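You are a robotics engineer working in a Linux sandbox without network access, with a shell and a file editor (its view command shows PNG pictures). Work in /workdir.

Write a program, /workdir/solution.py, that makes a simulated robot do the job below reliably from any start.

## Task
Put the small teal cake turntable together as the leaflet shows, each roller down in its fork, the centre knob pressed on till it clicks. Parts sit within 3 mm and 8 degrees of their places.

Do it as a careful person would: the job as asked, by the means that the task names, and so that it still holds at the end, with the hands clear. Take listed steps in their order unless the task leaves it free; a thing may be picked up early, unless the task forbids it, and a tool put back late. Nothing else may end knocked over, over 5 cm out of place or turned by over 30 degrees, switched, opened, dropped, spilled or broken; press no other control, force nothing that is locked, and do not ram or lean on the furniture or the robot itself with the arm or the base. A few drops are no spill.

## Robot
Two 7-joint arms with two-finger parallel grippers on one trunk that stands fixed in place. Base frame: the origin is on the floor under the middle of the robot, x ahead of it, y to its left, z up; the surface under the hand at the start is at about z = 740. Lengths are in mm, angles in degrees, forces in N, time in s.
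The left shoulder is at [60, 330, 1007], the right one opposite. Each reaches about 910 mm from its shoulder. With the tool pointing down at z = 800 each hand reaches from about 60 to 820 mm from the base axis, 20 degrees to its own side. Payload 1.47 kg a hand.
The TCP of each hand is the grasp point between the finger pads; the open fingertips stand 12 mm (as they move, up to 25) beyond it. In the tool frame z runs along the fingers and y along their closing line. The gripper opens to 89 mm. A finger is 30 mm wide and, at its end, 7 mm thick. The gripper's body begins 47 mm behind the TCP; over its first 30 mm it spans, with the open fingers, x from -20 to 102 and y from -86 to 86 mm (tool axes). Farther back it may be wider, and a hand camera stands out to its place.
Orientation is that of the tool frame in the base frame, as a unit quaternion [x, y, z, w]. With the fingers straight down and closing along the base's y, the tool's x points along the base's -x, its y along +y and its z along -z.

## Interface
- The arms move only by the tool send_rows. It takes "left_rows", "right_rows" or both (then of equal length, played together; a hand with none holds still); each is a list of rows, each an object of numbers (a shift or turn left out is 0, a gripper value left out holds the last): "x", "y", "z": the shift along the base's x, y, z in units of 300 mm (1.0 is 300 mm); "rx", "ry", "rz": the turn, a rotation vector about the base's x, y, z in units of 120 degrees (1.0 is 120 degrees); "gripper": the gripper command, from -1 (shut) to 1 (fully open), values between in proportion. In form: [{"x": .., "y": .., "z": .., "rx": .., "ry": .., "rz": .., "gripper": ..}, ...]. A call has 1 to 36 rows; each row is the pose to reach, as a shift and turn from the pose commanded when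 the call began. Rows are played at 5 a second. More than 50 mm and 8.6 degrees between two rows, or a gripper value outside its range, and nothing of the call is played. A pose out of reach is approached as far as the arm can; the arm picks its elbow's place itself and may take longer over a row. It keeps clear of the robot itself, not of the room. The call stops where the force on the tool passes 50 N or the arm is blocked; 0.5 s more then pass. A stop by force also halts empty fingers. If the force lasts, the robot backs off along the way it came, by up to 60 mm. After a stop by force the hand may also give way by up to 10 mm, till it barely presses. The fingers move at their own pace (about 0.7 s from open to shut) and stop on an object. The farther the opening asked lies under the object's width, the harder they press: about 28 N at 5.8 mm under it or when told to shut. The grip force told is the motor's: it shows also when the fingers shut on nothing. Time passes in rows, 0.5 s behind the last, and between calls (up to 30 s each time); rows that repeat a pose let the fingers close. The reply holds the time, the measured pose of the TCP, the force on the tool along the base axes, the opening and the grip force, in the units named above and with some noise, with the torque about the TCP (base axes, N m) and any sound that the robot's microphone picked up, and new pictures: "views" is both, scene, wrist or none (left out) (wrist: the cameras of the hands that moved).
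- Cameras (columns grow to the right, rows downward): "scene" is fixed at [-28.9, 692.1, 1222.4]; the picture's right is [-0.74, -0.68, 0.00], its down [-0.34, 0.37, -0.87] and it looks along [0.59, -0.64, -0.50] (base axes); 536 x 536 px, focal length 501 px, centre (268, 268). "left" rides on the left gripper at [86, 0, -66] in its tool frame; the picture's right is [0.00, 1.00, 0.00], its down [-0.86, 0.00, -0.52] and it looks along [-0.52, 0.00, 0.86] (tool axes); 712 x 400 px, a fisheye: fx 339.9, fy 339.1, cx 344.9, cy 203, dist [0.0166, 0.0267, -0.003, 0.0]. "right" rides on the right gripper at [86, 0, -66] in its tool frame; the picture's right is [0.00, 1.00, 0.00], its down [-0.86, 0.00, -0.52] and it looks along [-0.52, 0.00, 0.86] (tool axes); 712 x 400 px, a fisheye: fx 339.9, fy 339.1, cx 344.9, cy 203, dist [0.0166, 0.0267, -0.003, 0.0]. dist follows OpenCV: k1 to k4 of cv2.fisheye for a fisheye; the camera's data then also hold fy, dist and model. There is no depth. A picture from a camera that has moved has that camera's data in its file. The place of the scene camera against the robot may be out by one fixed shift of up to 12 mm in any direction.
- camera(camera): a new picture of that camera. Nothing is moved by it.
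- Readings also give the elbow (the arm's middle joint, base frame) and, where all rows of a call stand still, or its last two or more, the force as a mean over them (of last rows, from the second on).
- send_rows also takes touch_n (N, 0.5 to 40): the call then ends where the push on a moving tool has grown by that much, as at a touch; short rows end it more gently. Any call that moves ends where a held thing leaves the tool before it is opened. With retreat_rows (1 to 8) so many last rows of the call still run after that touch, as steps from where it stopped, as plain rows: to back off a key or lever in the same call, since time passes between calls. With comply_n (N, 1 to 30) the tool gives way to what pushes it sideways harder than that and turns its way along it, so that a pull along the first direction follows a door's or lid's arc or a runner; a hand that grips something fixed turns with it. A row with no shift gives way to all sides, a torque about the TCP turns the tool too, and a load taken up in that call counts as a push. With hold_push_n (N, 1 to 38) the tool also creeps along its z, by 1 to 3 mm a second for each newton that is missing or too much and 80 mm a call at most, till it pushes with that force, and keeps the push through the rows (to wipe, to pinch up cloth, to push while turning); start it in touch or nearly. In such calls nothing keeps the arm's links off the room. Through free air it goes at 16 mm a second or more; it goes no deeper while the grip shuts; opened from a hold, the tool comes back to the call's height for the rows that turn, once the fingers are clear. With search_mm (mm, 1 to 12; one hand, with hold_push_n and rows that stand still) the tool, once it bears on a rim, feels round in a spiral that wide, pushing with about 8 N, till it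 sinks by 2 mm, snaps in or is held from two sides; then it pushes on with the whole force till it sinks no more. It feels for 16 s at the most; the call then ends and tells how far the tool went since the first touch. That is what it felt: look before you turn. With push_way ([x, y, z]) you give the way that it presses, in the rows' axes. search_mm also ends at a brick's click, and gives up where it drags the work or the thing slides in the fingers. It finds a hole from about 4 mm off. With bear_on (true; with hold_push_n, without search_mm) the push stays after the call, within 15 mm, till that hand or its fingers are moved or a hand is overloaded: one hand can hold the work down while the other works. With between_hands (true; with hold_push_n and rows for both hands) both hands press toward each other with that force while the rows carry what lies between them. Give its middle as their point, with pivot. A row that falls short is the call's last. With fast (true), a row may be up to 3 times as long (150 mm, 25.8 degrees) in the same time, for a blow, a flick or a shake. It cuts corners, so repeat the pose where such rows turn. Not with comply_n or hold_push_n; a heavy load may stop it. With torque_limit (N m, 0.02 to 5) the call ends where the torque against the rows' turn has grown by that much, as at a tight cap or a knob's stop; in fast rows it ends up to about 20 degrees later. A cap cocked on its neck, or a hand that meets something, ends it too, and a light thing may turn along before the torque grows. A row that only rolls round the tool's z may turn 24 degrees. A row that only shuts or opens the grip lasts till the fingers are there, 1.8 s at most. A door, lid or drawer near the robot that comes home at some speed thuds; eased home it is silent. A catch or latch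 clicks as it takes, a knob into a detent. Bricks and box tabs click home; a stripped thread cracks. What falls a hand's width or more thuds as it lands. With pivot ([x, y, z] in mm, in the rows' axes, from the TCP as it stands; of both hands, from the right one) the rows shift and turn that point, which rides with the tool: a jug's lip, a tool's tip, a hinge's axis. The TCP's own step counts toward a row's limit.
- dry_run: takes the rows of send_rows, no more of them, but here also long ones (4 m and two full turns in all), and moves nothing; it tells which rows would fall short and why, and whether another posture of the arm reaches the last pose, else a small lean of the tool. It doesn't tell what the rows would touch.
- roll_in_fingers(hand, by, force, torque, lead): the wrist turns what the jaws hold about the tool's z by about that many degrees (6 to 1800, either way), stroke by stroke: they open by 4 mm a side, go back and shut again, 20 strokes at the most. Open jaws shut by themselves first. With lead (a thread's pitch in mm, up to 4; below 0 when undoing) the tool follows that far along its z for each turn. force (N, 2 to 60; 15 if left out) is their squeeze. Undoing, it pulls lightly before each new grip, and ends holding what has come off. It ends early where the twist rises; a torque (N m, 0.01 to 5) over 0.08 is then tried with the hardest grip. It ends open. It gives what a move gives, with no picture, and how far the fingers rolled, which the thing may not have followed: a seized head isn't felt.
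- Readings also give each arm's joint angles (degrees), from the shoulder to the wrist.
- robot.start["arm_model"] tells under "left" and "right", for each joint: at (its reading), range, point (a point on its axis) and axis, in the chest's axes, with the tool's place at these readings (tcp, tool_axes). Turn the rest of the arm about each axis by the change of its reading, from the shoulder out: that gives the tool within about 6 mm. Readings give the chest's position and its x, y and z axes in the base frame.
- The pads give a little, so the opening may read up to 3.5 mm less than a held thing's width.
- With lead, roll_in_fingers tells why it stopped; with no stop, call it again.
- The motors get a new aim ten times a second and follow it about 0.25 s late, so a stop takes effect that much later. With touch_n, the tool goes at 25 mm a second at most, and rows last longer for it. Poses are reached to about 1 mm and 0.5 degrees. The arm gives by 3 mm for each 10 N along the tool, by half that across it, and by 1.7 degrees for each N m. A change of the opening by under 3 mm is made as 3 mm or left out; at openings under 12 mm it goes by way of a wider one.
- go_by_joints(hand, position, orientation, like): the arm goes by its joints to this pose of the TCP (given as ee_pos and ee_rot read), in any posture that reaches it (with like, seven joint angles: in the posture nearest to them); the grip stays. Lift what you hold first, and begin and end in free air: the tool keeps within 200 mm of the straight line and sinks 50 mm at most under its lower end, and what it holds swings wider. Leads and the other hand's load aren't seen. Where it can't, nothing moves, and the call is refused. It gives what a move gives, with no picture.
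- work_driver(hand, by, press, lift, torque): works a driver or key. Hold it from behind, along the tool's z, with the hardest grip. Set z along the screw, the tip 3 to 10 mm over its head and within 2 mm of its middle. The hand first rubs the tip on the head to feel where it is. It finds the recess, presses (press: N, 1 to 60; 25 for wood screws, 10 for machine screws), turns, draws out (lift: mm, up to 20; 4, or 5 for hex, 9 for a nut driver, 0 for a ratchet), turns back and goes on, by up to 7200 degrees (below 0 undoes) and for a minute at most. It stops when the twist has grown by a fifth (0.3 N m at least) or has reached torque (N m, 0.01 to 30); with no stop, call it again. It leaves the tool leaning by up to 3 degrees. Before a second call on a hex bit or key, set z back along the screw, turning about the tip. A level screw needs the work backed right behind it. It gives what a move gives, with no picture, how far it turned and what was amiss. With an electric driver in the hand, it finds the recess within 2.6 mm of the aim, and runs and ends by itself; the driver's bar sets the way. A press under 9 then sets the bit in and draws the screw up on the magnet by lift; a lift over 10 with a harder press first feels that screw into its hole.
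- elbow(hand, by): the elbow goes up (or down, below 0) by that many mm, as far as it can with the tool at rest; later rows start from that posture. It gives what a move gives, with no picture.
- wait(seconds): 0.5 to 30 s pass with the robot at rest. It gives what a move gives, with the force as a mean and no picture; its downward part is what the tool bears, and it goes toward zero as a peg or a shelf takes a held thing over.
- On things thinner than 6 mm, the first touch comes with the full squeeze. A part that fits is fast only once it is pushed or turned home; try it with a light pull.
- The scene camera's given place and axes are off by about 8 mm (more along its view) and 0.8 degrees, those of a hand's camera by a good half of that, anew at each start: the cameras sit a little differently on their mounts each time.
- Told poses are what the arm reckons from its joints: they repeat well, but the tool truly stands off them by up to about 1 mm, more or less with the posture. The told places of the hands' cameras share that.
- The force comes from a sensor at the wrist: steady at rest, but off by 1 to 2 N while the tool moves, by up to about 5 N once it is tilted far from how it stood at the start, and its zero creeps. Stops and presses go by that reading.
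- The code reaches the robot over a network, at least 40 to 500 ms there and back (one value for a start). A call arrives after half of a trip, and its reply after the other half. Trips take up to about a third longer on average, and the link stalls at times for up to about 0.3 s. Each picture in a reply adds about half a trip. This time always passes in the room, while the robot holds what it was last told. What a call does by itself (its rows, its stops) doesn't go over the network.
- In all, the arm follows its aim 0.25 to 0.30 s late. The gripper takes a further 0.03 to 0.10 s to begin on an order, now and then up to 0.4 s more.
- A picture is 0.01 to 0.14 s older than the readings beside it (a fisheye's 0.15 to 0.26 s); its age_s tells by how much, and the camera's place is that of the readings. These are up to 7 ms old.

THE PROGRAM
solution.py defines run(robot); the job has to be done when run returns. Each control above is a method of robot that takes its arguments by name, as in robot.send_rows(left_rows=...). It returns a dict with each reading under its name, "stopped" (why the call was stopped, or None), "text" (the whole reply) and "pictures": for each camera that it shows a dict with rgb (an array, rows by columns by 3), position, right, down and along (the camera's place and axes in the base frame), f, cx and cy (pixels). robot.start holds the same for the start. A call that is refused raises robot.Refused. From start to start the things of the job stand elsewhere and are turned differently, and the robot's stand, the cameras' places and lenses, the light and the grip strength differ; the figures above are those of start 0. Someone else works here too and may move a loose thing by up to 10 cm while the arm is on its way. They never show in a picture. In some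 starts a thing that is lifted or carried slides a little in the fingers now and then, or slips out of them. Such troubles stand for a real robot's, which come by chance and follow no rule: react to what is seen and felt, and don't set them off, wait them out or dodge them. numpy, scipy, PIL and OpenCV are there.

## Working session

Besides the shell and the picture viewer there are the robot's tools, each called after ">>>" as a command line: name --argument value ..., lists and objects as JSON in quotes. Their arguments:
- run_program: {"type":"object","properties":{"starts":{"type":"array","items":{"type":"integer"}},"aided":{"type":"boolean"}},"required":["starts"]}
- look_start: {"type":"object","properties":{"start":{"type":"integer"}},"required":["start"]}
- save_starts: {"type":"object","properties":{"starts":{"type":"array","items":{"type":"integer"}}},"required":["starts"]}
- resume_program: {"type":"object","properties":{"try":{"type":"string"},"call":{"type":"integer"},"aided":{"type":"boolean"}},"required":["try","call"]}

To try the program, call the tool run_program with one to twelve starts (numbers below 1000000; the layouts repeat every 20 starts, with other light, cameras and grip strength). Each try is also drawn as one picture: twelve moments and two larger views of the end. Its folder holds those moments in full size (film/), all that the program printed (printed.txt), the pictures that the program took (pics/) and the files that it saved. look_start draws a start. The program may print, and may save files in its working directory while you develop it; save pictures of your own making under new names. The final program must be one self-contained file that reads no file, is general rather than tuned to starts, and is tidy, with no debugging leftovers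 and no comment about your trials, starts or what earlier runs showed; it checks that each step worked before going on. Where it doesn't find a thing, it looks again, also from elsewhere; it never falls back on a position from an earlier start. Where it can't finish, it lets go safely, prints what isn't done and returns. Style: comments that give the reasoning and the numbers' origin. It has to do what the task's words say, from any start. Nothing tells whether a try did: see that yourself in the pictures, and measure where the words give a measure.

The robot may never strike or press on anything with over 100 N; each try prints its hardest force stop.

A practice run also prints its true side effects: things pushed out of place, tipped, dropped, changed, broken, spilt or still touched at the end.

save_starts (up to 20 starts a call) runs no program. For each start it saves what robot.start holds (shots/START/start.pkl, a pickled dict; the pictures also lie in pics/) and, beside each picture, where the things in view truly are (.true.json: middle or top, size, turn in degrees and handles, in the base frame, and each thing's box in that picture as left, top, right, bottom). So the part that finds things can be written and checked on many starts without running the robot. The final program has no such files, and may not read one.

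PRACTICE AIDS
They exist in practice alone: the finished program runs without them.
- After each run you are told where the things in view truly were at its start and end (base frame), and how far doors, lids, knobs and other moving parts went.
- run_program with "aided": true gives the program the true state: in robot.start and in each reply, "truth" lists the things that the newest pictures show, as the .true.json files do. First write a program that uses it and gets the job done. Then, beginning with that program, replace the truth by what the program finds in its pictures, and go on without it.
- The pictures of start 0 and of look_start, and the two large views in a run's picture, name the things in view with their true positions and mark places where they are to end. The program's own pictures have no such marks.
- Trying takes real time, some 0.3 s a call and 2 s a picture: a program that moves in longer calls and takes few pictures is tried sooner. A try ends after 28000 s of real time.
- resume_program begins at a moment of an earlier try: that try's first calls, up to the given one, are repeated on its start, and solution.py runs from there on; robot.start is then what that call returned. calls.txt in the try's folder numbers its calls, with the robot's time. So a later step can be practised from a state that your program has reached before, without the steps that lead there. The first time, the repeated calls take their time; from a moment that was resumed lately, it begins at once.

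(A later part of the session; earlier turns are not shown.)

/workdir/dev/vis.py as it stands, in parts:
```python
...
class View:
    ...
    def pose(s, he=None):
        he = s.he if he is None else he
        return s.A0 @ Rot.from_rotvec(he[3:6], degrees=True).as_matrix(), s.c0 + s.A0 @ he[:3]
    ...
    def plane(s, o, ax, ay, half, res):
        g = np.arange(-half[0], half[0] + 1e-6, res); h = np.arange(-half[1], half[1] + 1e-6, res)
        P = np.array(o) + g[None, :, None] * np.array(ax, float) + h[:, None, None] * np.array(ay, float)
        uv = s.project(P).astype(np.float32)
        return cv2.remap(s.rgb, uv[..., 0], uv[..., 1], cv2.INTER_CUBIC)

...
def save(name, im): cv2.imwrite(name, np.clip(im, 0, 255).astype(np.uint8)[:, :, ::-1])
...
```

>>> run_program --starts '[0]'

```text
start 0: the program ran to its end; ended at 109 s after 57 calls; force stops 0; side effects: none; picture: runs/006_start0/film.png
truly, at the start (base frame, mm): turntable foot middle [503.0, 128.0, 771.0], turned -84.0 degrees; bronze bush middle [404.0, 7.0, 749.0], turned -75.0 degrees; roller cage middle [487.0, -100.0, 749.0], turned -1.0 degrees; turntable roller middle [623.0, 407.0, 759.0], turned -90.0 degrees; turntable roller middle [623.0, 353.0, 759.0], turned -90.0 degrees; turntable roller middle [622.0, 299.0, 759.0], turned -90.0 degrees; turntable roller middle [681.0, 379.0, 759.0], turned -90.0 degrees; turntable roller middle [680.0, 325.0, 759.0], turned -90.0 degrees; small platter middle [457.0, 342.0, 749.0], turned 100.0 degrees; centre knob middle [485.0, 5.0, 747.0], turned 159.0 degrees; turntable leaflet middle [719.0, 25.0, 883.0], turned -90.0 degrees; cocoa tin middle [382.0, 580.0, 804.0], turned -90.0 degrees; silicone seal middle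 [545.0, -329.0, 784.0], turned -90.0 degrees; roller holder middle [652.0, 353.0, 746.0], turned -90.0 degrees; nozzle holder middle [545.0, -365.0, 762.0], turned -90.0 degrees; star nozzle middle [545.0, -399.0, 774.0], turned -90.0 degrees
truly, at the end (base frame, mm): turntable foot middle [503.0, 128.0, 771.0], turned -84.0 degrees; bronze bush middle [404.0, 7.0, 749.0], turned -75.0 degrees; roller cage middle [487.0, -100.0, 749.0], turned -1.0 degrees; turntable roller middle [623.0, 407.0, 759.0], turned -90.0 degrees; turntable roller middle [623.0, 353.0, 759.0], turned -90.0 degrees; turntable roller middle [622.0, 299.0, 759.0], turned -90.0 degrees; turntable roller middle [681.0, 379.0, 759.0], turned -90.0 degrees; turntable roller middle [680.0, 325.0, 759.0], turned -90.0 degrees; small platter middle [458.0, 343.0, 749.0], turned 100.0 degrees; centre knob middle [485.0, 5.0, 747.0], turned 159.0 degrees; roller holder middle [652.0, 353.0, 746.0], turned -90.0 degrees; choc spread jar middle [622.0, 630.0, 796.0], turned -90.0 degrees; nozzle ring middle [435.0, -410.0, 751.0], turned -90.0 degrees; cocoa tin middle [382.0, 580.0, 804.0], turned -90.0 degrees; silicone seal middle [545.0, -329.0, 784.0], turned -90.0 degrees; star nozzle middle [545.0, -399.0, 774.0], turned -90.0 degrees
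 104.2, -46.3, 95.8, -136.7]
shut [461.1 342.3 781.7] [-0.4  1.3  5.7] [0.02, 0.0, -0.07] w 34.0 28.0  None [118.5, -67.6, -105.4, 104.3, -46.3, 95.7, -136.8]
up [459.9 342.5 793.5] [-0.1 -0.6 -1.8] [0.06, -0.04, -0.08] w 34.0 27.7  None [118.1, -66.7, -104.3, 104.4, -45.5, 96.9, -137.0]
wait [459.8 342.5 793.5] [-0.1 -0.7 -1.6] [0.07, -0.06, -0.09] w 34.0 27.9  None [118.1, -66.7, -104.3, 104.4, -45.5, 96.9, -137.0]
STOP left stopped in row 5 (left hand): the force on the tool changed by as much as was asked; the commanded pose now lies on the row's line, as far along as the tool got
down [460.5 342.3 781.9] [-0.4 -0.5 -1.3] [0.05, -0.12, -0.07] w 34.0 27.4 stopped in row 5 (le None [118.5, -67.7, -105.3, 104.3, -46.3, 95.8, -136.8]
--- 35 4 35.32563697502103 [459.98621129 342.2589891  782.27153874]
in [459.5 342.  782.6] [-0.3 -0.8  0.9] [0.08, -0.07, -0.08] w 44.5 0.1  None [118.3, -67.9, -105.0, 104.6, -46.5, 96.0, -136.5]
shut [460.3 342.  782.3] [-1.  -1.2  1.4] [0.04, -0.16, -0.09] w 34.0 28.3  None [119.0, -67.9, -105.3, 103.9, -46.5, 96.6, -136.7]
up [460.2 342.1 797.2] [-0.2 -0.4 -1.7] [0.03, -0.06, -0.06] w 34.0 27.8  None [117.8, -66.7, -103.6, 104.6, -45.6, 97.1, -136.5]
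wait [460.1 342.1 797.2] [-0.2 -0.3 -1.7] [0.01, -0.05, -0.05] w 34.0 27.9  None [117.8, -66.7, -103.6, 104.6, -45.6, 97.1, -136.5]
down [460.2 343.2 782.6] [-0.1 -0.6 -0.2] [0.14, -0.02, -0.07] w 34.0 28.2  None [118.2, -67.9, -105.1, 104.4, -46.5, 96.1, -136.3]
['stopped', 'text', 'time', 'left_ee_pos', 'left_ee_rot', 'left_contact_force', 'left_torque', 'left_grip_width', 'left_grip_force', 'left_joint angles', 'left_elbow', 'right_ee_pos', 'right_ee_rot', 'right_contact_force', 'right_torque', 'right_grip_width', 'right_grip_force', 'right_joint angles', 'right_elbow', "left joints allow a turn about the tool's z of", 'chest position', 'chest axes', 'pictures']
STOP left stopped in row 14 (left hand): the force on the tool changed by as much as was asked; the commanded pose now lies on the row's line, as far along as the tool got
wall [713.6 349.5 829.7] [-0.7 -0.4  0.1] [0.06, -0.07, -0.01] w 29.5 0.1 stopped in row 14 (l None [139.0, -70.7, -105.1, 72.1, -67.2, 82.0, -153.0]
n about the tool's z of: [20.0, -350.0]
chest position: [0.0, 0.2, 1007.1]
chest axes: [[1.0, 0.0, 0.0], [0.0, 1.0, 0.0], [0.0, 0.0, 1.0]]
stopped in row 14 (left hand): the force on the tool changed by as much as was asked; the commanded pose now lies on the row's line, as far along as the tool got
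```

```bash
cd /workdir; grep -v STOP runs/006_start0/printed.txt | head -24 | cut -c1-130; python3 -c "
import pickle,cv2,numpy as np
o=pickle.load(open('runs/006_start0/ex.pkl','rb'))
rows=[np.hstack([o[a+k]['rgb'][150:,150:560] for k in ('455','457.5','356','354')]) for a in 'abc']
cv2.imwrite('dev/a.png',np.vstack(rows)[:,:,::-1])
"
```

```text
--- 45 5 35.84660633875596 [463.37035116 342.83745072 780.52667464]
in [463.7 343.2 780.6] [-0.7 -0.4  0.6] [0.02, -0.09, -0.07] w 43.9 0.1  None [126.6, -70.6, -110.2, 92.3, -41.1, 105.0, -139.7]
shut [463.  342.7 781.1] [ 0.1 -0.1  1.3] [0.13, -0.14, -0.13] w 34.0 27.7  None [126.0, -70.4, -109.9, 93.2, -41.2, 104.5, -139.6
up [463.  342.9 794.9] [-0.4 -0.4 -1.9] [0.03, -0.08, -0.07] w 34.0 27.8  None [126.0, -69.4, -109.0, 92.7, -40.2, 106.1, -139.2]
wait [463.  342.9 794.9] [-0.3 -0.3 -1.7] [0.02, -0.08, -0.07] w 34.0 27.2  None [126.0, -69.4, -109.0, 92.7, -40.2, 106.1, -139.2
down [463.7 342.9 781.4] [-0.8 -0.2  0. ] [-0.05, -0.22, -0.08] w 34.0 28.0  None [126.4, -70.7, -109.9, 92.5, -41.3, 105.0, -139.
--- 45 7.5 38.35681916492622 [463.21408541 342.81073973 777.86814243]
in [462.9 342.6 778.4] [-0.8 -0.1  1. ] [0.0, -0.14, -0.03] w 46.4 0.1  None [126.6, -70.7, -110.4, 92.6, -41.2, 104.7, -139.7]
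shut [463.8 342.4 780.5] [-1.1  0.6  8.3] [0.08, -0.15, 0.0] w 34.0 27.9  None [126.4, -70.4, -110.1, 92.7, -41.1, 104.6, -139.4]
up [462.8 342.8 790.1] [-0.6 -0.6 -1.6] [0.05, -0.13, -0.09] w 34.0 27.5  None [126.0, -69.7, -109.3, 92.9, -40.4, 105.4, -139.2]
wait [462.7 342.7 790. ] [-0.6 -0.8 -1.6] [0.06, -0.13, -0.11] w 34.0 27.4  None [126.0, -69.7, -109.3, 92.9, -40.4, 105.4, -139.2
down [462.9 342.8 780.9] [-0.5 -0.3 -1.3] [0.03, -0.14, -0.06] w 34.0 28.1 stopped in row 5 (le None [126.6, -70.7, -110.0, 92.4, 
--- 35 6 37.081659439805755 [460.61931439 342.36720739 780.14921084]
in [460.4 343.2 780.3] [-0.6 -0.4  0.9] [0.03, -0.1, -0.05] w 46.4 0.0  None [118.7, -67.6, -105.7, 104.2, -46.3, 95.8, -136.7]
shut [461.1 342.3 781.7] [-0.4  1.3  5.7] [0.02, 0.0, -0.07] w 34.0 28.0  None [118.5, -67.6, -105.4, 104.3, -46.3, 95.7, -136.8]
up [459.9 342.5 793.5] [-0.1 -0.6 -1.8] [0.06, -0.04, -0.08] w 34.0 27.7  None [118.1, -66.7, -104.3, 104.4, -45.5, 96.9, -137.0]
wait [459.8 342.5 793.5] [-0.1 -0.7 -1.6] [0.07, -0.06, -0.09] w 34.0 27.9  None [118.1, -66.7, -104.3, 104.4, -45.5, 96.9, -137.0
down [460.5 342.3 781.9] [-0.4 -0.5 -1.3] [0.05, -0.12, -0.07] w 34.0 27.4 stopped in row 5 (le None [118.5, -67.7, -105.3, 104.3,
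--- 35 4 35.32563697502103 [459.98621129 342.2589891  782.27153874]
in [459.5 342.  782.6] [-0.3 -0.8  0.9] [0.08, -0.07, -0.08] w 44.5 0.1  None [118.3, -67.9, -105.0, 104.6, -46.5, 96.0, -136.5]
shut [460.3 342.  782.3] [-1.  -1.2  1.4] [0.04, -0.16, -0.09] w 34.0 28.3  None [119.0, -67.9, -105.3, 103.9, -46.5, 96.6, -136.7
up [460.2 342.1 797.2] [-0.2 -0.4 -1.7] [0.03, -0.06, -0.06] w 34.0 27.8  None [117.8, -66.7, -103.6, 104.6, -45.6, 97.1, -136.5]
wait [460.1 342.1 797.2] [-0.2 -0.3 -1.7] [0.01, -0.05, -0.05] w 34.0 27.9  None [117.8, -66.7, -103.6, 104.6, -45.6, 97.1, -136.5
down [460.2 343.2 782.6] [-0.1 -0.6 -0.2] [0.14, -0.02, -0.07] w 34.0 28.2  None [118.2, -67.9, -105.1, 104.4, -46.5, 96.1, -136.3
```

View /workdir/dev/a.png

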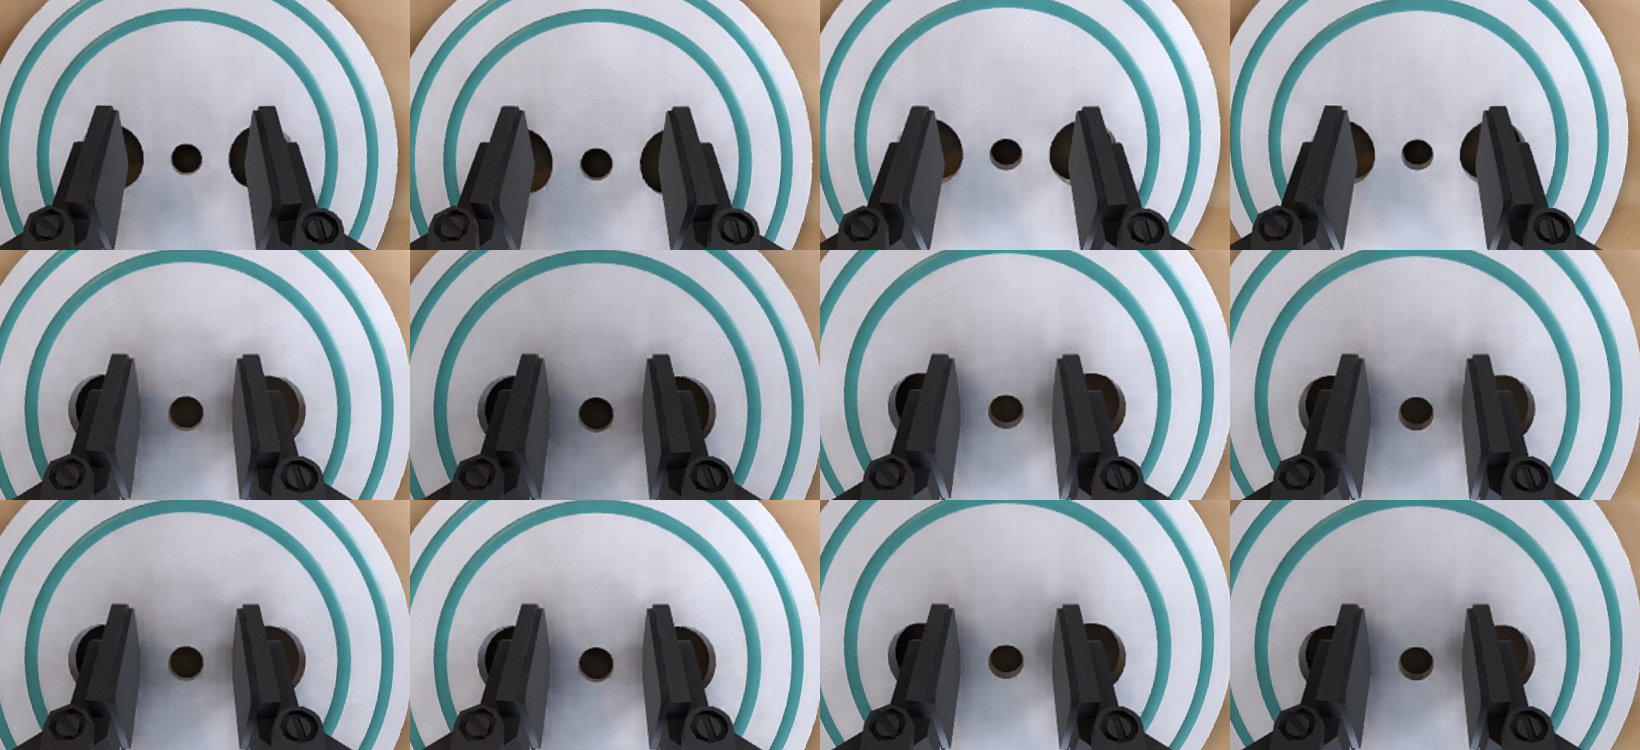

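>>> save_starts --starts '[20,21,22,23,24,25,26,27,28,29,30,31,32,33,34,35,36,37,38,39]'

```text
shots/20: start.pkl, pics/000_scene.true.json, pics/000_right.true.json, pics/000_left.true.json
shots/21: start.pkl, pics/000_scene.true.json, pics/000_right.true.json, pics/000_left.true.json
shots/22: start.pkl, pics/000_scene.true.json, pics/000_right.true.json, pics/000_left.true.json
shots/23: start.pkl, pics/000_scene.true.json, pics/000_right.true.json, pics/000_left.true.json
shots/24: start.pkl, pics/000_scene.true.json, pics/000_right.true.json, pics/000_left.true.json
shots/25: start.pkl, pics/000_scene.true.json, pics/000_right.true.json, pics/000_left.true.json
shots/26: start.pkl, pics/000_scene.true.json, pics/000_right.true.json, pics/000_left.true.json
shots/27: start.pkl, pics/000_scene.true.json, pics/000_right.true.json, pics/000_left.true.json
shots/28: start.pkl, pics/000_scene.true.json, pics/000_right.true.json, pics/000_left.true.json
shots/29: start.pkl, pics/000_scene.true.json, pics/000_right.true.json, pics/000_left.true.json
shots/30: start.pkl, pics/000_scene.true.json, pics/000_right.true.json, pics/000_left.true.json
shots/31: start.pkl, pics/000_scene.true.json, pics/000_right.true.json, pics/000_left.true.json
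shots/32: start.pkl, pics/000_scene.true.json, pics/000_right.true.json, pics/000_left.true.json
shots/33: start.pkl, pics/000_scene.true.json, pics/000_right.true.json, pics/000_left.true.json
shots/34: start.pkl, pics/000_scene.true.json, pics/000_right.true.json, pics/000_left.true.json
shots/35: start.pkl, pics/000_scene.true.json, pics/000_right.true.json, pics/000_left.true.json
shots/36: start.pkl, pics/000_scene.true.json, pics/000_right.true.json, pics/000_left.true.json
shots/37: start.pkl, pics/000_scene.true.json, pics/000_right.true.json, pics/000_left.true.json
shots/38: start.pkl, pics/000_scene.true.json, pics/000_right.true.json, pics/000_left.true.json
shots/39: start.pkl, pics/000_scene.true.json, pics/000_right.true.json, pics/000_left.true.json
```

```bash
cd /workdir/dev
cat > m5.py <<'EOF'
from vis import *
import json
np.set_printoptions(precision=2,suppress=True,linewidth=170)
X,Y,Z=np.eye(3)
def truth(s):
    T={}
    for c in ['scene','left','right']:
        for t in json.load(open(f'../shots/{s}/pics/000_{c}.true.json'))['things']: T[(t['name'],tuple(t['centre']))]=t
    return list(T.values())
if __name__=='__main__':
  rows=[]
  for s in range(40):
    d=pickle.load(open(f'../shots/{s}/start.pkl','rb')); T=truth(s); G={t['name']:np.array(t['centre']) for t in T}
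    R=np.array([t['centre'] for t in T if t['name']=='turntable roller'])
    if s<20: print(s,'roller max x - leaflet x',R[:,0].max()-G['turntable leaflet'][0],'min y - leaflet y',R[:,1].min()-G['turntable leaflet'][1], G['turntable foot'],end=' | ')
    else: print(s,G['turntable foot'],end=' | ')
    if s%2: print()
    col=[]
    for n,c,h in [('bronze bush','right',25),('centre knob','right',25),('roller cage','right',70),('turntable foot','right',90),('turntable foot','left',90),('turntable roller','left',25)]:
        v=View(d['pictures'][c]); col.append(v.plane(G[n]+[0,0,5],-Y,-X,(h,h),h/37)[:75,:75])
    rows.append(np.vstack(col))
  save('a.png',np.vstack([np.hstack(rows[:20]),np.hstack(rows[20:])]))
EOF
python3 m5.py
```

```text
0 roller max x - leaflet x -38.0 min y - leaflet y 274.0 [503. 128. 771.] | 1 roller max x - leaflet x -5.0 min y - leaflet y 266.0 [590. 142. 771.] | 
2 roller max x - leaflet x 15.0 min y - leaflet y 318.0 [521.  56. 771.] | 3 roller max x - leaflet x -2.0 min y - leaflet y 249.0 [470. 165. 771.] | 
4 roller max x - leaflet x 1.0 min y - leaflet y 263.0 [491. 112. 771.] | 5 roller max x - leaflet x -6.0 min y - leaflet y 290.0 [443. 152. 771.] | 
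6 roller max x - leaflet x 1.0 min y - leaflet y 327.0 [469. 117. 771.] | 7 roller max x - leaflet x 17.0 min y - leaflet y 314.0 [456.  69. 771.] | 
8 roller max x - leaflet x -23.0 min y - leaflet y 274.0 [504. 123. 771.] | 9 roller max x - leaflet x 0.0 min y - leaflet y 293.0 [389.  43. 771.] | 
10 roller max x - leaflet x -7.0 min y - leaflet y 266.0 [459.  53. 771.] | 11 roller max x - leaflet x -13.0 min y - leaflet y 286.0 [516.  80. 771.] | 
12 roller max x - leaflet x 0.0 min y - leaflet y 304.0 [517.  87. 771.] | 13 roller max x - leaflet x -15.0 min y - leaflet y 266.0 [427.  82. 771.] | 
14 roller max x - leaflet x -5.0 min y - leaflet y 270.0 [517. 109. 771.] | 15 roller max x - leaflet x -8.0 min y - leaflet y 287.0 [509.  58. 771.] | 
16 roller max x - leaflet x 8.0 min y - leaflet y 250.0 [447. 112. 771.] | 17 roller max x - leaflet x 6.0 min y - leaflet y 256.0 [492.  97. 771.] | 
18 roller max x - leaflet x 13.0 min y - leaflet y 312.0 [511. 158. 771.] | 19 roller max x - leaflet x -30.0 min y - leaflet y 253.0 [414. 118. 771.] | 
20 [503. 128. 771.] | 21 [590. 142. 771.] | 
22 [521.  57. 771.] | 23 [470. 165. 771.] | 
24 [491. 112. 771.] | 25 [443. 152. 771.] | 
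26 [469. 118. 771.] | 27 [456.  68. 771.] | 
28 [504. 123. 771.] | 29 [389.  43. 771.] | 
30 [459.  54. 771.] | 31 [516.  80. 771.] | 
32 [517.  87. 771.] | 33 [427.  82. 771.] | 
34 [517. 109. 771.] | 35 [509.  58. 771.] | 
36 [447. 112. 771.] | 37 [492.  98. 771.] | 
38 [511. 158. 771.] | 39 [414. 118. 771.] | 
```

View /workdir/dev/a.png

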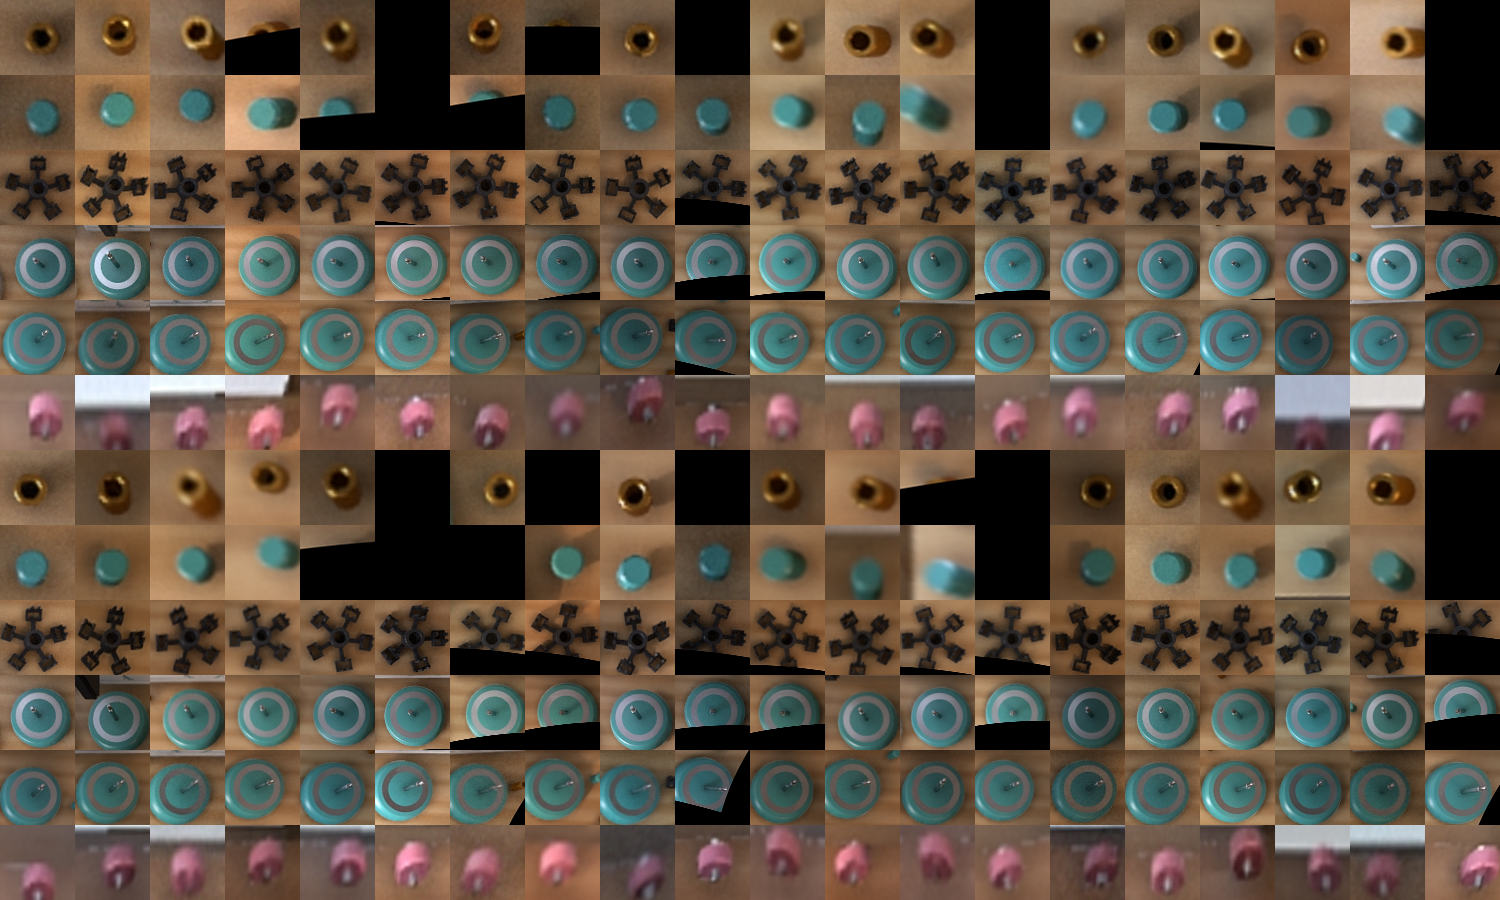

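```bash
cd /workdir/dev
cat > p1_head.py <<'EOF'
"""Assemble the small cake turntable in the order of its leaflet.

1 foot (stays where it stands), 2 bush onto the spindle, 3 roller cage over the bush,
4 five rollers into the forks, 5 platter onto the spindle, 6 knob pressed on till it clicks.

The fits leave 1.5 to 2.5 mm of lead-in, less than the error of the hand camera's given
mount, so that camera is first calibrated on the foot's track. Every part is then located by
fitting its outline to the pictures: before it is gripped, in the fingers, and once in place.
Lengths are in mm, angles in degrees, forces in N.
"""
import math

import cv2
import numpy as np
from scipy import ndimage
from scipy.optimize import least_squares
from scipy.spatial.transform import Rotation

# Sizes of the parts, measured in calibrated pictures. A part's origin is the middle of its
# underside; a roller's is its centre.
TABLE_Z = 740.0          # from the task; the calibration refines it
TRACK_H = 20.3           # the foot's grey track above the table
SPINDLE_H = 41.7         # the spindle's tip above the track
BUSH_H, KNOB_H, CAGE_H, PLATTER_H = 19.0, 15.0, 18.0, 18.0
SKIRT_H = 8.0            # the platter's rim hangs this far below its plate
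FORK_R = 52.0            # a roller's centre from the spindle
ROLLER_R = 11.0
HOLDER_H = 12.0          # the rollers' block; their centres lie 7 mm above it
HOLE_R, HOLE_AT = 14.0, 31.0    # the platter's two finger holes

X, Y, Z = np.eye(3)


def turn(axis, degrees):
    return Rotation.from_euler(axis, degrees, degrees=True).as_matrix()


def wrap(angle, period=360.0):
    return (angle + period / 2) % period - period / 2


def heading(degrees):
    return turn('z', degrees) @ X


def bearing(vector):
    return math.degrees(math.atan2(vector[1], vector[0]))


def apart(a, b):
    """Distance between two places, seen from above."""
    return math.hypot(a[0] - b[0], a[1] - b[1])


# A part's pose is the vector (x, y, z, yaw, pitch, roll).
def make_pose(place, yaw=0.0, pitch=0.0, roll=0.0):
    return np.array([*place, yaw, pitch, roll], float)


def axes_of(pose):
    return turn('ZYX', pose[3:])


def placed(pose, points):
    return points @ axes_of(pose).T + pose[:3]


def tip_reach(opening):
    """How far the fingertips stand beyond the TCP: they swing on 55 mm links, 12 mm when open."""
    return math.sqrt(55.0 ** 2 - (opening / 2 - 8.9) ** 2) - 30.0
EOF
cat > p2_vision.py <<'EOF'


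# ---------------------------------------------------------------------------------- pictures

def box(xs, ys, zs):
    return np.array([[x, y, z] for x in xs for y in ys for z in zs], float)


def circle(radius, z=0.0, count=48):
    angles = np.arange(count) * 2 * np.pi / count
    return np.column_stack([radius * np.cos(angles), radius * np.sin(angles), np.full(count, z)])


class View:
    """A hand camera's picture, with the geometry to go between pixels and the room."""

    def __init__(self, picture, hand):
        self.hand = hand
        self.rgb = picture['rgb'].astype(np.float32)
        u, _, vt = np.linalg.svd(np.column_stack([picture[k] for k in ('right', 'down', 'along')]))
        self.axes, self.place = u @ vt, np.array(picture['position'], float)
        self.focal = np.array([picture['f'], picture['fy']])
        self.centre = np.array([picture['cx'], picture['cy']])
        self.dist = picture['dist']
        self.colours = {}
        self.free = self._mask_fingers(hand)

    def project(self, points, mount=None):
        """Pixels of points. mount is the camera's shift and turn from its given place."""
        mount = self.hand.mount if mount is None else mount
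        q = ((points - self.place) @ self.axes - mount[:3]) @ turn('xyz', mount[3:])
        off_axis = np.hypot(q[..., 0], q[..., 1]) + 1e-9
        angle = np.arctan2(off_axis, q[..., 2])
        bent = angle * np.polyval([*self.dist[::-1], 1.0], angle ** 2)
        return q[..., :2] * (bent / off_axis)[..., None] * self.focal + self.centre

    def _mask_fingers(self, hand):
        """Where the picture shows the room: not the fingers and their links, not the lens' rim."""
        free = (self.rgb.max(axis=2) > 0).astype(np.uint8)
        free = cv2.erode(cv2.morphologyEx(free, cv2.MORPH_CLOSE, np.ones((15, 15))), np.ones((7, 7)))
        inner, tip = hand.opening / 2, tip_reach(hand.opening)
        for side in (-1, 1):
            pad = box((-16, 16), (side * (inner - 0.5), side * (inner + 9)), (tip - 45, tip + 1))
            link = box((-17, 19), (side * inner, side * (inner + 28)), (tip - 60, tip - 36))
            for piece in (pad, link):
                pixels = self.project(piece @ hand.axes.T + hand.tcp).round().astype(np.int32)
                cv2.fillConvexPoly(free, cv2.convexHull(pixels), 0)
        return cv2.erode(free, np.ones((5, 5)), borderValue=0).astype(np.float32)

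    def colour(self, name):
        """How teal, pink, golden or dark each pixel is. Ratios, so that the light drops out."""
        if name not in self.colours:
            r, g, b = cv2.split(cv2.GaussianBlur(self.rgb, (0, 0), 0.7) + 6)
            self.colours[name] = {
                'teal': lambda: (g - r) / (g + r),
                'pink': lambda: 2 * (r + b - 2 * g) / (r + b + 2 * g),
                'gold': lambda: (r - b) / (r + b),
                'dark': lambda: -np.sqrt((r + g) / np.median(r + g)),
            }[name]()
        return self.colours[name]


def sample(image, pixels):
    """The image between its pixels; 0 outside it."""
    return ndimage.map_coordinates(image, [pixels[..., 1], pixels[..., 0]], order=1)


# ------------------------------------------------------------------------------------ shapes

class Rings:
    """Flat circles, each (centre, radius, colour, +1 if the colour is inside it, else -1)."""

    def __init__(self, circles):
        self.circles = circles

    def outline(self, view, pose):
        """Points of the part, the picture's direction out of the colour there, and the colour."""
        edges = []
        for centre, radius, colour, side in self.circles:
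            points = circle(radius, count=int(24 + radius)) + centre
            pixels = view.project(placed(pose, points))
            along = np.roll(pixels, -1, axis=0) - np.roll(pixels, 1, axis=0)
            normals = along[:, ::-1] * (1, -1) / np.linalg.norm(along, axis=1)[:, None]
            outward = np.sign(np.sum(normals * (pixels - pixels.mean(axis=0))))
            edges.append((points, normals * outward * side, colour))
        return edges


class Solid:
    """A part of one colour made of convex pieces. Its outline below 'floor' may be hidden."""

    def __init__(self, colour, pieces, floor=-np.inf):
        self.colour, self.pieces, self.floor = colour, pieces, floor

    def outline(self, view, pose):
        covered = np.zeros(view.free.shape, np.uint8)
        points, normals = [], []
        for piece in self.pieces:
            pixels = view.project(placed(pose, piece))
            order = cv2.convexHull(pixels.astype(np.float32), returnPoints=False)[:, 0]
            cv2.fillConvexPoly(covered, (pixels[order] * 16).round().astype(np.int32), 1, shift=4)
            loop = np.append(order, order[0])
            sides = np.diff(pixels[loop], axis=0)
            lengths = np.linalg.norm(sides, axis=1) + 1e-9
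            ends = np.append(0, np.cumsum(lengths))
            at = np.arange(1.0, ends[-1], 2.5)          # a point every 2.5 pixels
            side = np.searchsorted(ends, at) - 1
            points.append(np.column_stack([np.interp(at, ends, c) for c in piece[loop].T]))
            normals.append(sides[side][:, ::-1] * (1, -1) / lengths[side][:, None])
        points, normals = np.vstack(points), np.vstack(normals)
        world = placed(pose, points)
        pixels = view.project(world)
        keep = world[:, 2] - pose[2] > self.floor
        for beyond in (2.0, 3.5):                       # only edges against the background
            keep &= sample(covered, pixels + beyond * normals) == 0
        return [(points[keep], normals[keep], self.colour)]


def turned_piece(*profile):
    return np.vstack([circle(radius, z) for radius, z in profile])


def cage_pieces():
    """The hub and five arms; each fork is two cheeks, two side bars and four posts."""
    arm = [box((17, 41), (-4, 4), (0, 5))]
    for side in (-1, 1):
        cheek = (FORK_R + side * 7.5, FORK_R + side * 11.5)
        arm.append(box(cheek, (-15, 15), (0, 8)))
        arm.append(box((44, 60), (side * 12, side * 15), (0, 5)))
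        post = ((3.2, 8), (10, 8), (8.3, 17), (5.5, 17), (3.2, 12))
        arm += [np.array([[r, way * t, z] for r in cheek for t, z in post]) for way in (-1, 1)]
    hub = turned_piece((18, 0), (18, CAGE_H))
    return [hub] + [piece @ turn('z', 72 * k).T for k in range(5) for piece in arm]


TREAD = turned_piece((10, -6), (11, -5), (11, 5), (10, 6))[:, ::-1]     # its axle lies along x

FOOT = Rings([((0, 0, 0), 44.0, 'teal', 1), ((0, 0, 0), 60.0, 'teal', -1)])     # origin on the track
PLATTER = Rings([((0, 0, PLATTER_H + 0.8), radius, 'teal', side)
                 for radius, side in ((58.4, -1), (63.7, 1), (78.4, -1), (83.7, 1))]
                + [((at, 0, PLATTER_H), HOLE_R, 'dark', 1) for at in (-HOLE_AT, HOLE_AT)])
BUSH = Solid('gold', [turned_piece((11, 0), (11, BUSH_H - 1.7), (9.3, BUSH_H))])
KNOB = Solid('teal', [turned_piece((11, 0), (11, KNOB_H - 2), (9, KNOB_H))])
CAGE = Solid('dark', cage_pieces())
ROLLER = Solid('pink', [TREAD], floor=-6.0)             # the rest may be in a pocket or a fork


# ----------------------------------------------------------------------------------- fitting

EDGE_STEP = 0.05        # least change of a colour over two pixels that counts as an edge


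def find_edges(view, shape, pose, window, mount=None):
    """Look across the expected outline, window pixels either way, for the colour's steepest drop.

    Gives the part's points, the normals, the edges' pixels, and how many points were in sight.
    """
    steps = np.arange(-window - 1, window + 1.01, 0.25)
    middles = steps[4:-4]
    found, in_sight = [], 0
    for points, normals, colour in shape.outline(view, pose):
        pixels = view.project(placed(pose, points), mount)
        across = pixels[:, None] + normals[:, None] * steps[:, None]
        free = sample(view.free, across).min(axis=1, initial=1) > 0.99
        profile = sample(view.colour(colour), across)
        drop = profile[:, :-8] - profile[:, 8:]
        peak, at = drop.max(axis=1), drop.argmax(axis=1)
        weight = np.clip(drop - 0.6 * peak[:, None], 0, None) * (abs(middles - middles[at, None]) < 2.1)
        offset = weight @ middles / (weight.sum(axis=1) + 1e-9)
        good = free & (peak > EDGE_STEP) & (at > 0) & (at < len(middles) - 1)
        found.append((points[good], normals[good], (pixels + normals * offset[:, None])[good]))
        in_sight += free.sum()
    return *(np.vstack(column) for column in zip(*found)), in_sight


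def fit(views, shape, pose, spread, windows=(7, 4, 3), calibrate=False):
    """Move a shape onto its edges in the views; with calibrate, the camera's mount too.

    spread tells how far each number of the pose may be off (0: it is known). Gives the pose and
    the share of the outline that lies within a pixel of an edge, in the worst of the views.
    """
    hand = views[0].hand
    first = np.array([*pose, *hand.mount, 0.0])         # the last: pixels by which blur swells it
    spread = np.array([*spread, *((5, 5, 5, 0.5, 0.5, 0.5) if calibrate else (0,) * 6), 0.3], float)
    free, now = spread > 0, first.copy()

    def misses(state, edges):
        return [np.sum((view.project(placed(state[:6], points), state[6:12]) - pixels) * normals, axis=1)
                + state[12] for view, (points, normals, pixels, _) in zip(views, edges)]

    def residuals(values, edges):
        now[free] = values
        return np.concatenate(misses(now, edges) + [(now - first)[free] / spread[free]])

    for window in windows:
        edges = [find_edges(view, shape, now[:6], window, now[6:12]) for view in views]
        now[free] = least_squares(residuals, now[free], args=(edges,), loss='cauchy',
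                                  f_scale=window / 4, x_scale=spread[free], max_nfev=25).x
    share = min(np.sum(abs(miss) < 1.0) / max(in_sight, 25)
                for miss, (*_, in_sight) in zip(misses(now, edges), edges))
    if calibrate:
        hand.mount = now[6:12]
    return now[:6], share
EOF
cat > tv.py <<'EOF'
import pickle, types, time
exec(open('/workdir/dev/p1_head.py').read()+open('/workdir/dev/p2_vision.py').read())
np.set_printoptions(precision=2,suppress=True,linewidth=170)
class H:
    def __init__(s,mount=None): s.mount=np.zeros(6) if mount is None else np.array(mount,float)
    def view(s,p):
        s.tcp=np.array(p['tcp']); s.axes=Rotation.from_quat(p['quat']).as_matrix(); s.opening=p['w']; return View(p,s)
def overlay(v,shape,pose,k=3,pad=15,size=None,window=3):
    im=cv2.resize(255*(v.rgb/255)**0.7,None,fx=k,fy=k,interpolation=cv2.INTER_CUBIC); im=np.clip(im,0,255).astype(np.uint8)
    fr=cv2.resize(v.free,None,fx=k,fy=k)<.5; im[fr]=im[fr]*0.7+np.array([0,0,60])
    allp=[]
    for pts,n,c in shape.outline(v,pose):
        uv=v.project(placed(pose,pts)); allp.append(uv)
        for u in uv: cv2.circle(im,tuple(((u+.5)*k-.5).round().astype(int)),1,(255,0,0),-1)
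    pts,n,px,_=find_edges(v,shape,pose,window)
    for u in px: cv2.circle(im,tuple(((u+.5)*k-.5).round().astype(int)),1,(0,255,0),-1)
    allp=np.vstack(allp); c=(allp.min(0)+allp.max(0))/2*k
    if size is None: size=((allp.max(0)-allp.min(0)+2*pad)*k).astype(int)
    return cv2.getRectSubPix(im,(int(size[0]),int(size[1])),tuple(float(round(x)) for x in c))
def tile(ims,n):
    h=max(i.shape[0] for i in ims); w=max(i.shape[1] for i in ims)
    ims=[np.pad(i,((0,h-i.shape[0]),(0,w-i.shape[1]),(0,0))) for i in ims]; ims+=[ims[0]*0]*(-len(ims)%n)
    return np.vstack([np.hstack(ims[i:i+n]) for i in range(0,len(ims),n)])
def save(name, im): cv2.imwrite(name, np.clip(im, 0, 255).astype(np.uint8)[:, :, ::-1])
EOF
cat > t1.py <<'EOF'
from tv import *
o=pickle.load(open('../runs/004_start0/ex.pkl','rb')); o5=pickle.load(open('../runs/005_start0/ex.pkl','rb'))
h=H(); V=[h.view(o[f'Lfoot{i}']) for i in range(6)]
t=time.time(); print(fit(V,FOOT,make_pose([503,128,760]),(10,10,3,0,0,0),(16,10,5,3),True),h.mount,time.time()-t)
h.mount=pickle.load(open('heL0.pkl','rb'))
for i in range(12): print('plat',fit([h.view(o[f'Lplat{i}'])],PLATTER,make_pose([457,342,740.25],100),(5,5,3,5,0,0)))
V=[h.view(o5[f'cage{i}']) for i in range(7)]
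t=time.time(); pc,s=fit(V,CAGE,make_pose([487,-100,740.25],-1),(5,5,3,5,0,0)); print(pc,s,time.time()-t)
for v in V: print('cage',fit([v],CAGE,make_pose([487,-100,740.25],-1),(5,5,0,5,0,0)))
ims=[overlay(V[0],CAGE,pc,2),overlay(V[2],CAGE,pc,2)]
ims2=[]
for n,sh,p in (('bush',BUSH,[404,7,740.25]),('knob',KNOB,[485,5,740.25]),('roll',ROLLER,[623,353,759])):
    W=[h.view(o5[f'{n}{i}']) for i in range(3)]
    q,s=fit(W,sh,make_pose(p),(5,5,3,10*(n=='roll'),0,0)); print(n,q,s)
    for v in W: print('  ',fit([v],sh,make_pose(p),(5,5,0,10*(n=='roll'),0,0)))
    ims2+=[overlay(v,sh,q,3,size=(280,280)) for v in W[:2]]
save('a.png',tile([tile(ims,2),tile(ims2,6)],1)[:1000])
EOF
python3 t1.py
```

```text
(array([503.65, 128.36, 760.34,   0.  ,   0.  ,   0.  ]), np.float64(0.9416058394160584)) [ 2.31 -2.77  4.62 -0.38  0.42  0.07] 0.1840507984161377
plat (array([456.93, 341.67, 740.03,  99.33,   0.  ,   0.  ]), np.float64(0.960352422907489))
plat (array([457.05, 341.79, 740.21,  99.78,   0.  ,   0.  ]), np.float64(0.960352422907489))
plat (array([456.96, 341.77, 740.4 ,  99.58,   0.  ,   0.  ]), np.float64(0.9375))
plat (array([456.85, 341.86, 740.18,  99.63,   0.  ,   0.  ]), np.float64(0.9779735682819384))
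plat (array([456.93, 341.81, 740.21,  99.47,   0.  ,   0.  ]), np.float64(0.947136563876652))
plat (array([457.13, 342.03, 740.1 ,  99.87,   0.  ,   0.  ]), np.float64(0.8920704845814978))
plat (array([457.01, 341.54, 740.17,  99.94,   0.  ,   0.  ]), np.float64(0.9559471365638766))
plat (array([456.78, 342.14, 740.47,  99.87,   0.  ,   0.  ]), np.float64(0.9559471365638766))
plat (array([457.15, 341.81, 740.45,  99.78,   0.  ,   0.  ]), np.float64(0.9537444933920705))
plat (array([457.21, 341.92, 740.24,  99.64,   0.  ,   0.  ]), np.float64(0.9691629955947136))
plat (array([457.17, 341.72, 740.07,  97.33,   0.  ,   0.  ]), np.float64(0.8964757709251101))
plat (array([456.97, 341.91, 740.35,  99.5 ,   0.  ,   0.  ]), np.float64(0.8443877551020408))
[486.51 -99.76 739.85  -1.14   0.     0.  ] 0.20314735336194564 0.3668398857116699
cage (array([ 486.99, -100.04,  740.25,   -1.21,    0.  ,    0.  ]), np.float64(0.3685770750988142))
cage (array([486.25, -99.93, 740.25,  -1.14,   0.  ,   0.  ]), np.float64(0.3089430894308943))
cage (array([485.7 , -99.77, 740.25,  -1.2 ,   0.  ,   0.  ]), np.float64(0.47391304347826085))
cage (array([486.09, -99.7 , 740.25,  -1.08,   0.  ,   0.  ]), np.float64(0.5487977369165488))
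cage (array([486.74, -98.76, 740.25,  -1.22,   0.  ,   0.  ]), np.float64(0.5714285714285714))
cage (array([486.59, -99.78, 740.25,  -1.15,   0.  ,   0.  ]), np.float64(0.3707112970711297))
cage (array([486.54, -99.85, 740.25,  -1.16,   0.  ,   0.  ]), np.float64(0.43693239152371344))
bush [403.91   7.53 741.25   0.     0.     0.  ] 0.7619047619047619
   (array([403.95,   7.46, 740.25,   0.  ,   0.  ,   0.  ]), np.float64(0.8))
   (array([404.26,   7.43, 740.25,   0.  ,   0.  ,   0.  ]), np.float64(0.7884615384615384))
   (array([405.42,   7.55, 740.25,   0.  ,   0.  ,   0.  ]), np.float64(0.9834710743801653))
knob [484.4    5.09 740.74   0.     0.     0.  ] 0.8053097345132744
   (array([484.53,   4.98, 740.25,   0.  ,   0.  ,   0.  ]), np.float64(1.0))
   (array([484.51,   4.85, 740.25,   0.  ,   0.  ,   0.  ]), np.float64(0.9489795918367347))
   (array([485.21,   5.29, 740.25,   0.  ,   0.  ,   0.  ]), np.float64(1.0))
roll [622.54 352.73 759.19  -0.73   0.     0.  ] 0.5769230769230769
   (array([622.51, 352.77, 759.  ,  -1.08,   0.  ,   0.  ]), np.float64(0.8076923076923077))
   (array([622.66, 352.52, 759.  ,  -0.64,   0.  ,   0.  ]), np.float64(0.8142857142857143))
   (array([623.23, 352.79, 759.  ,  -0.25,   0.  ,   0.  ]), np.float64(0.7402597402597403))
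```

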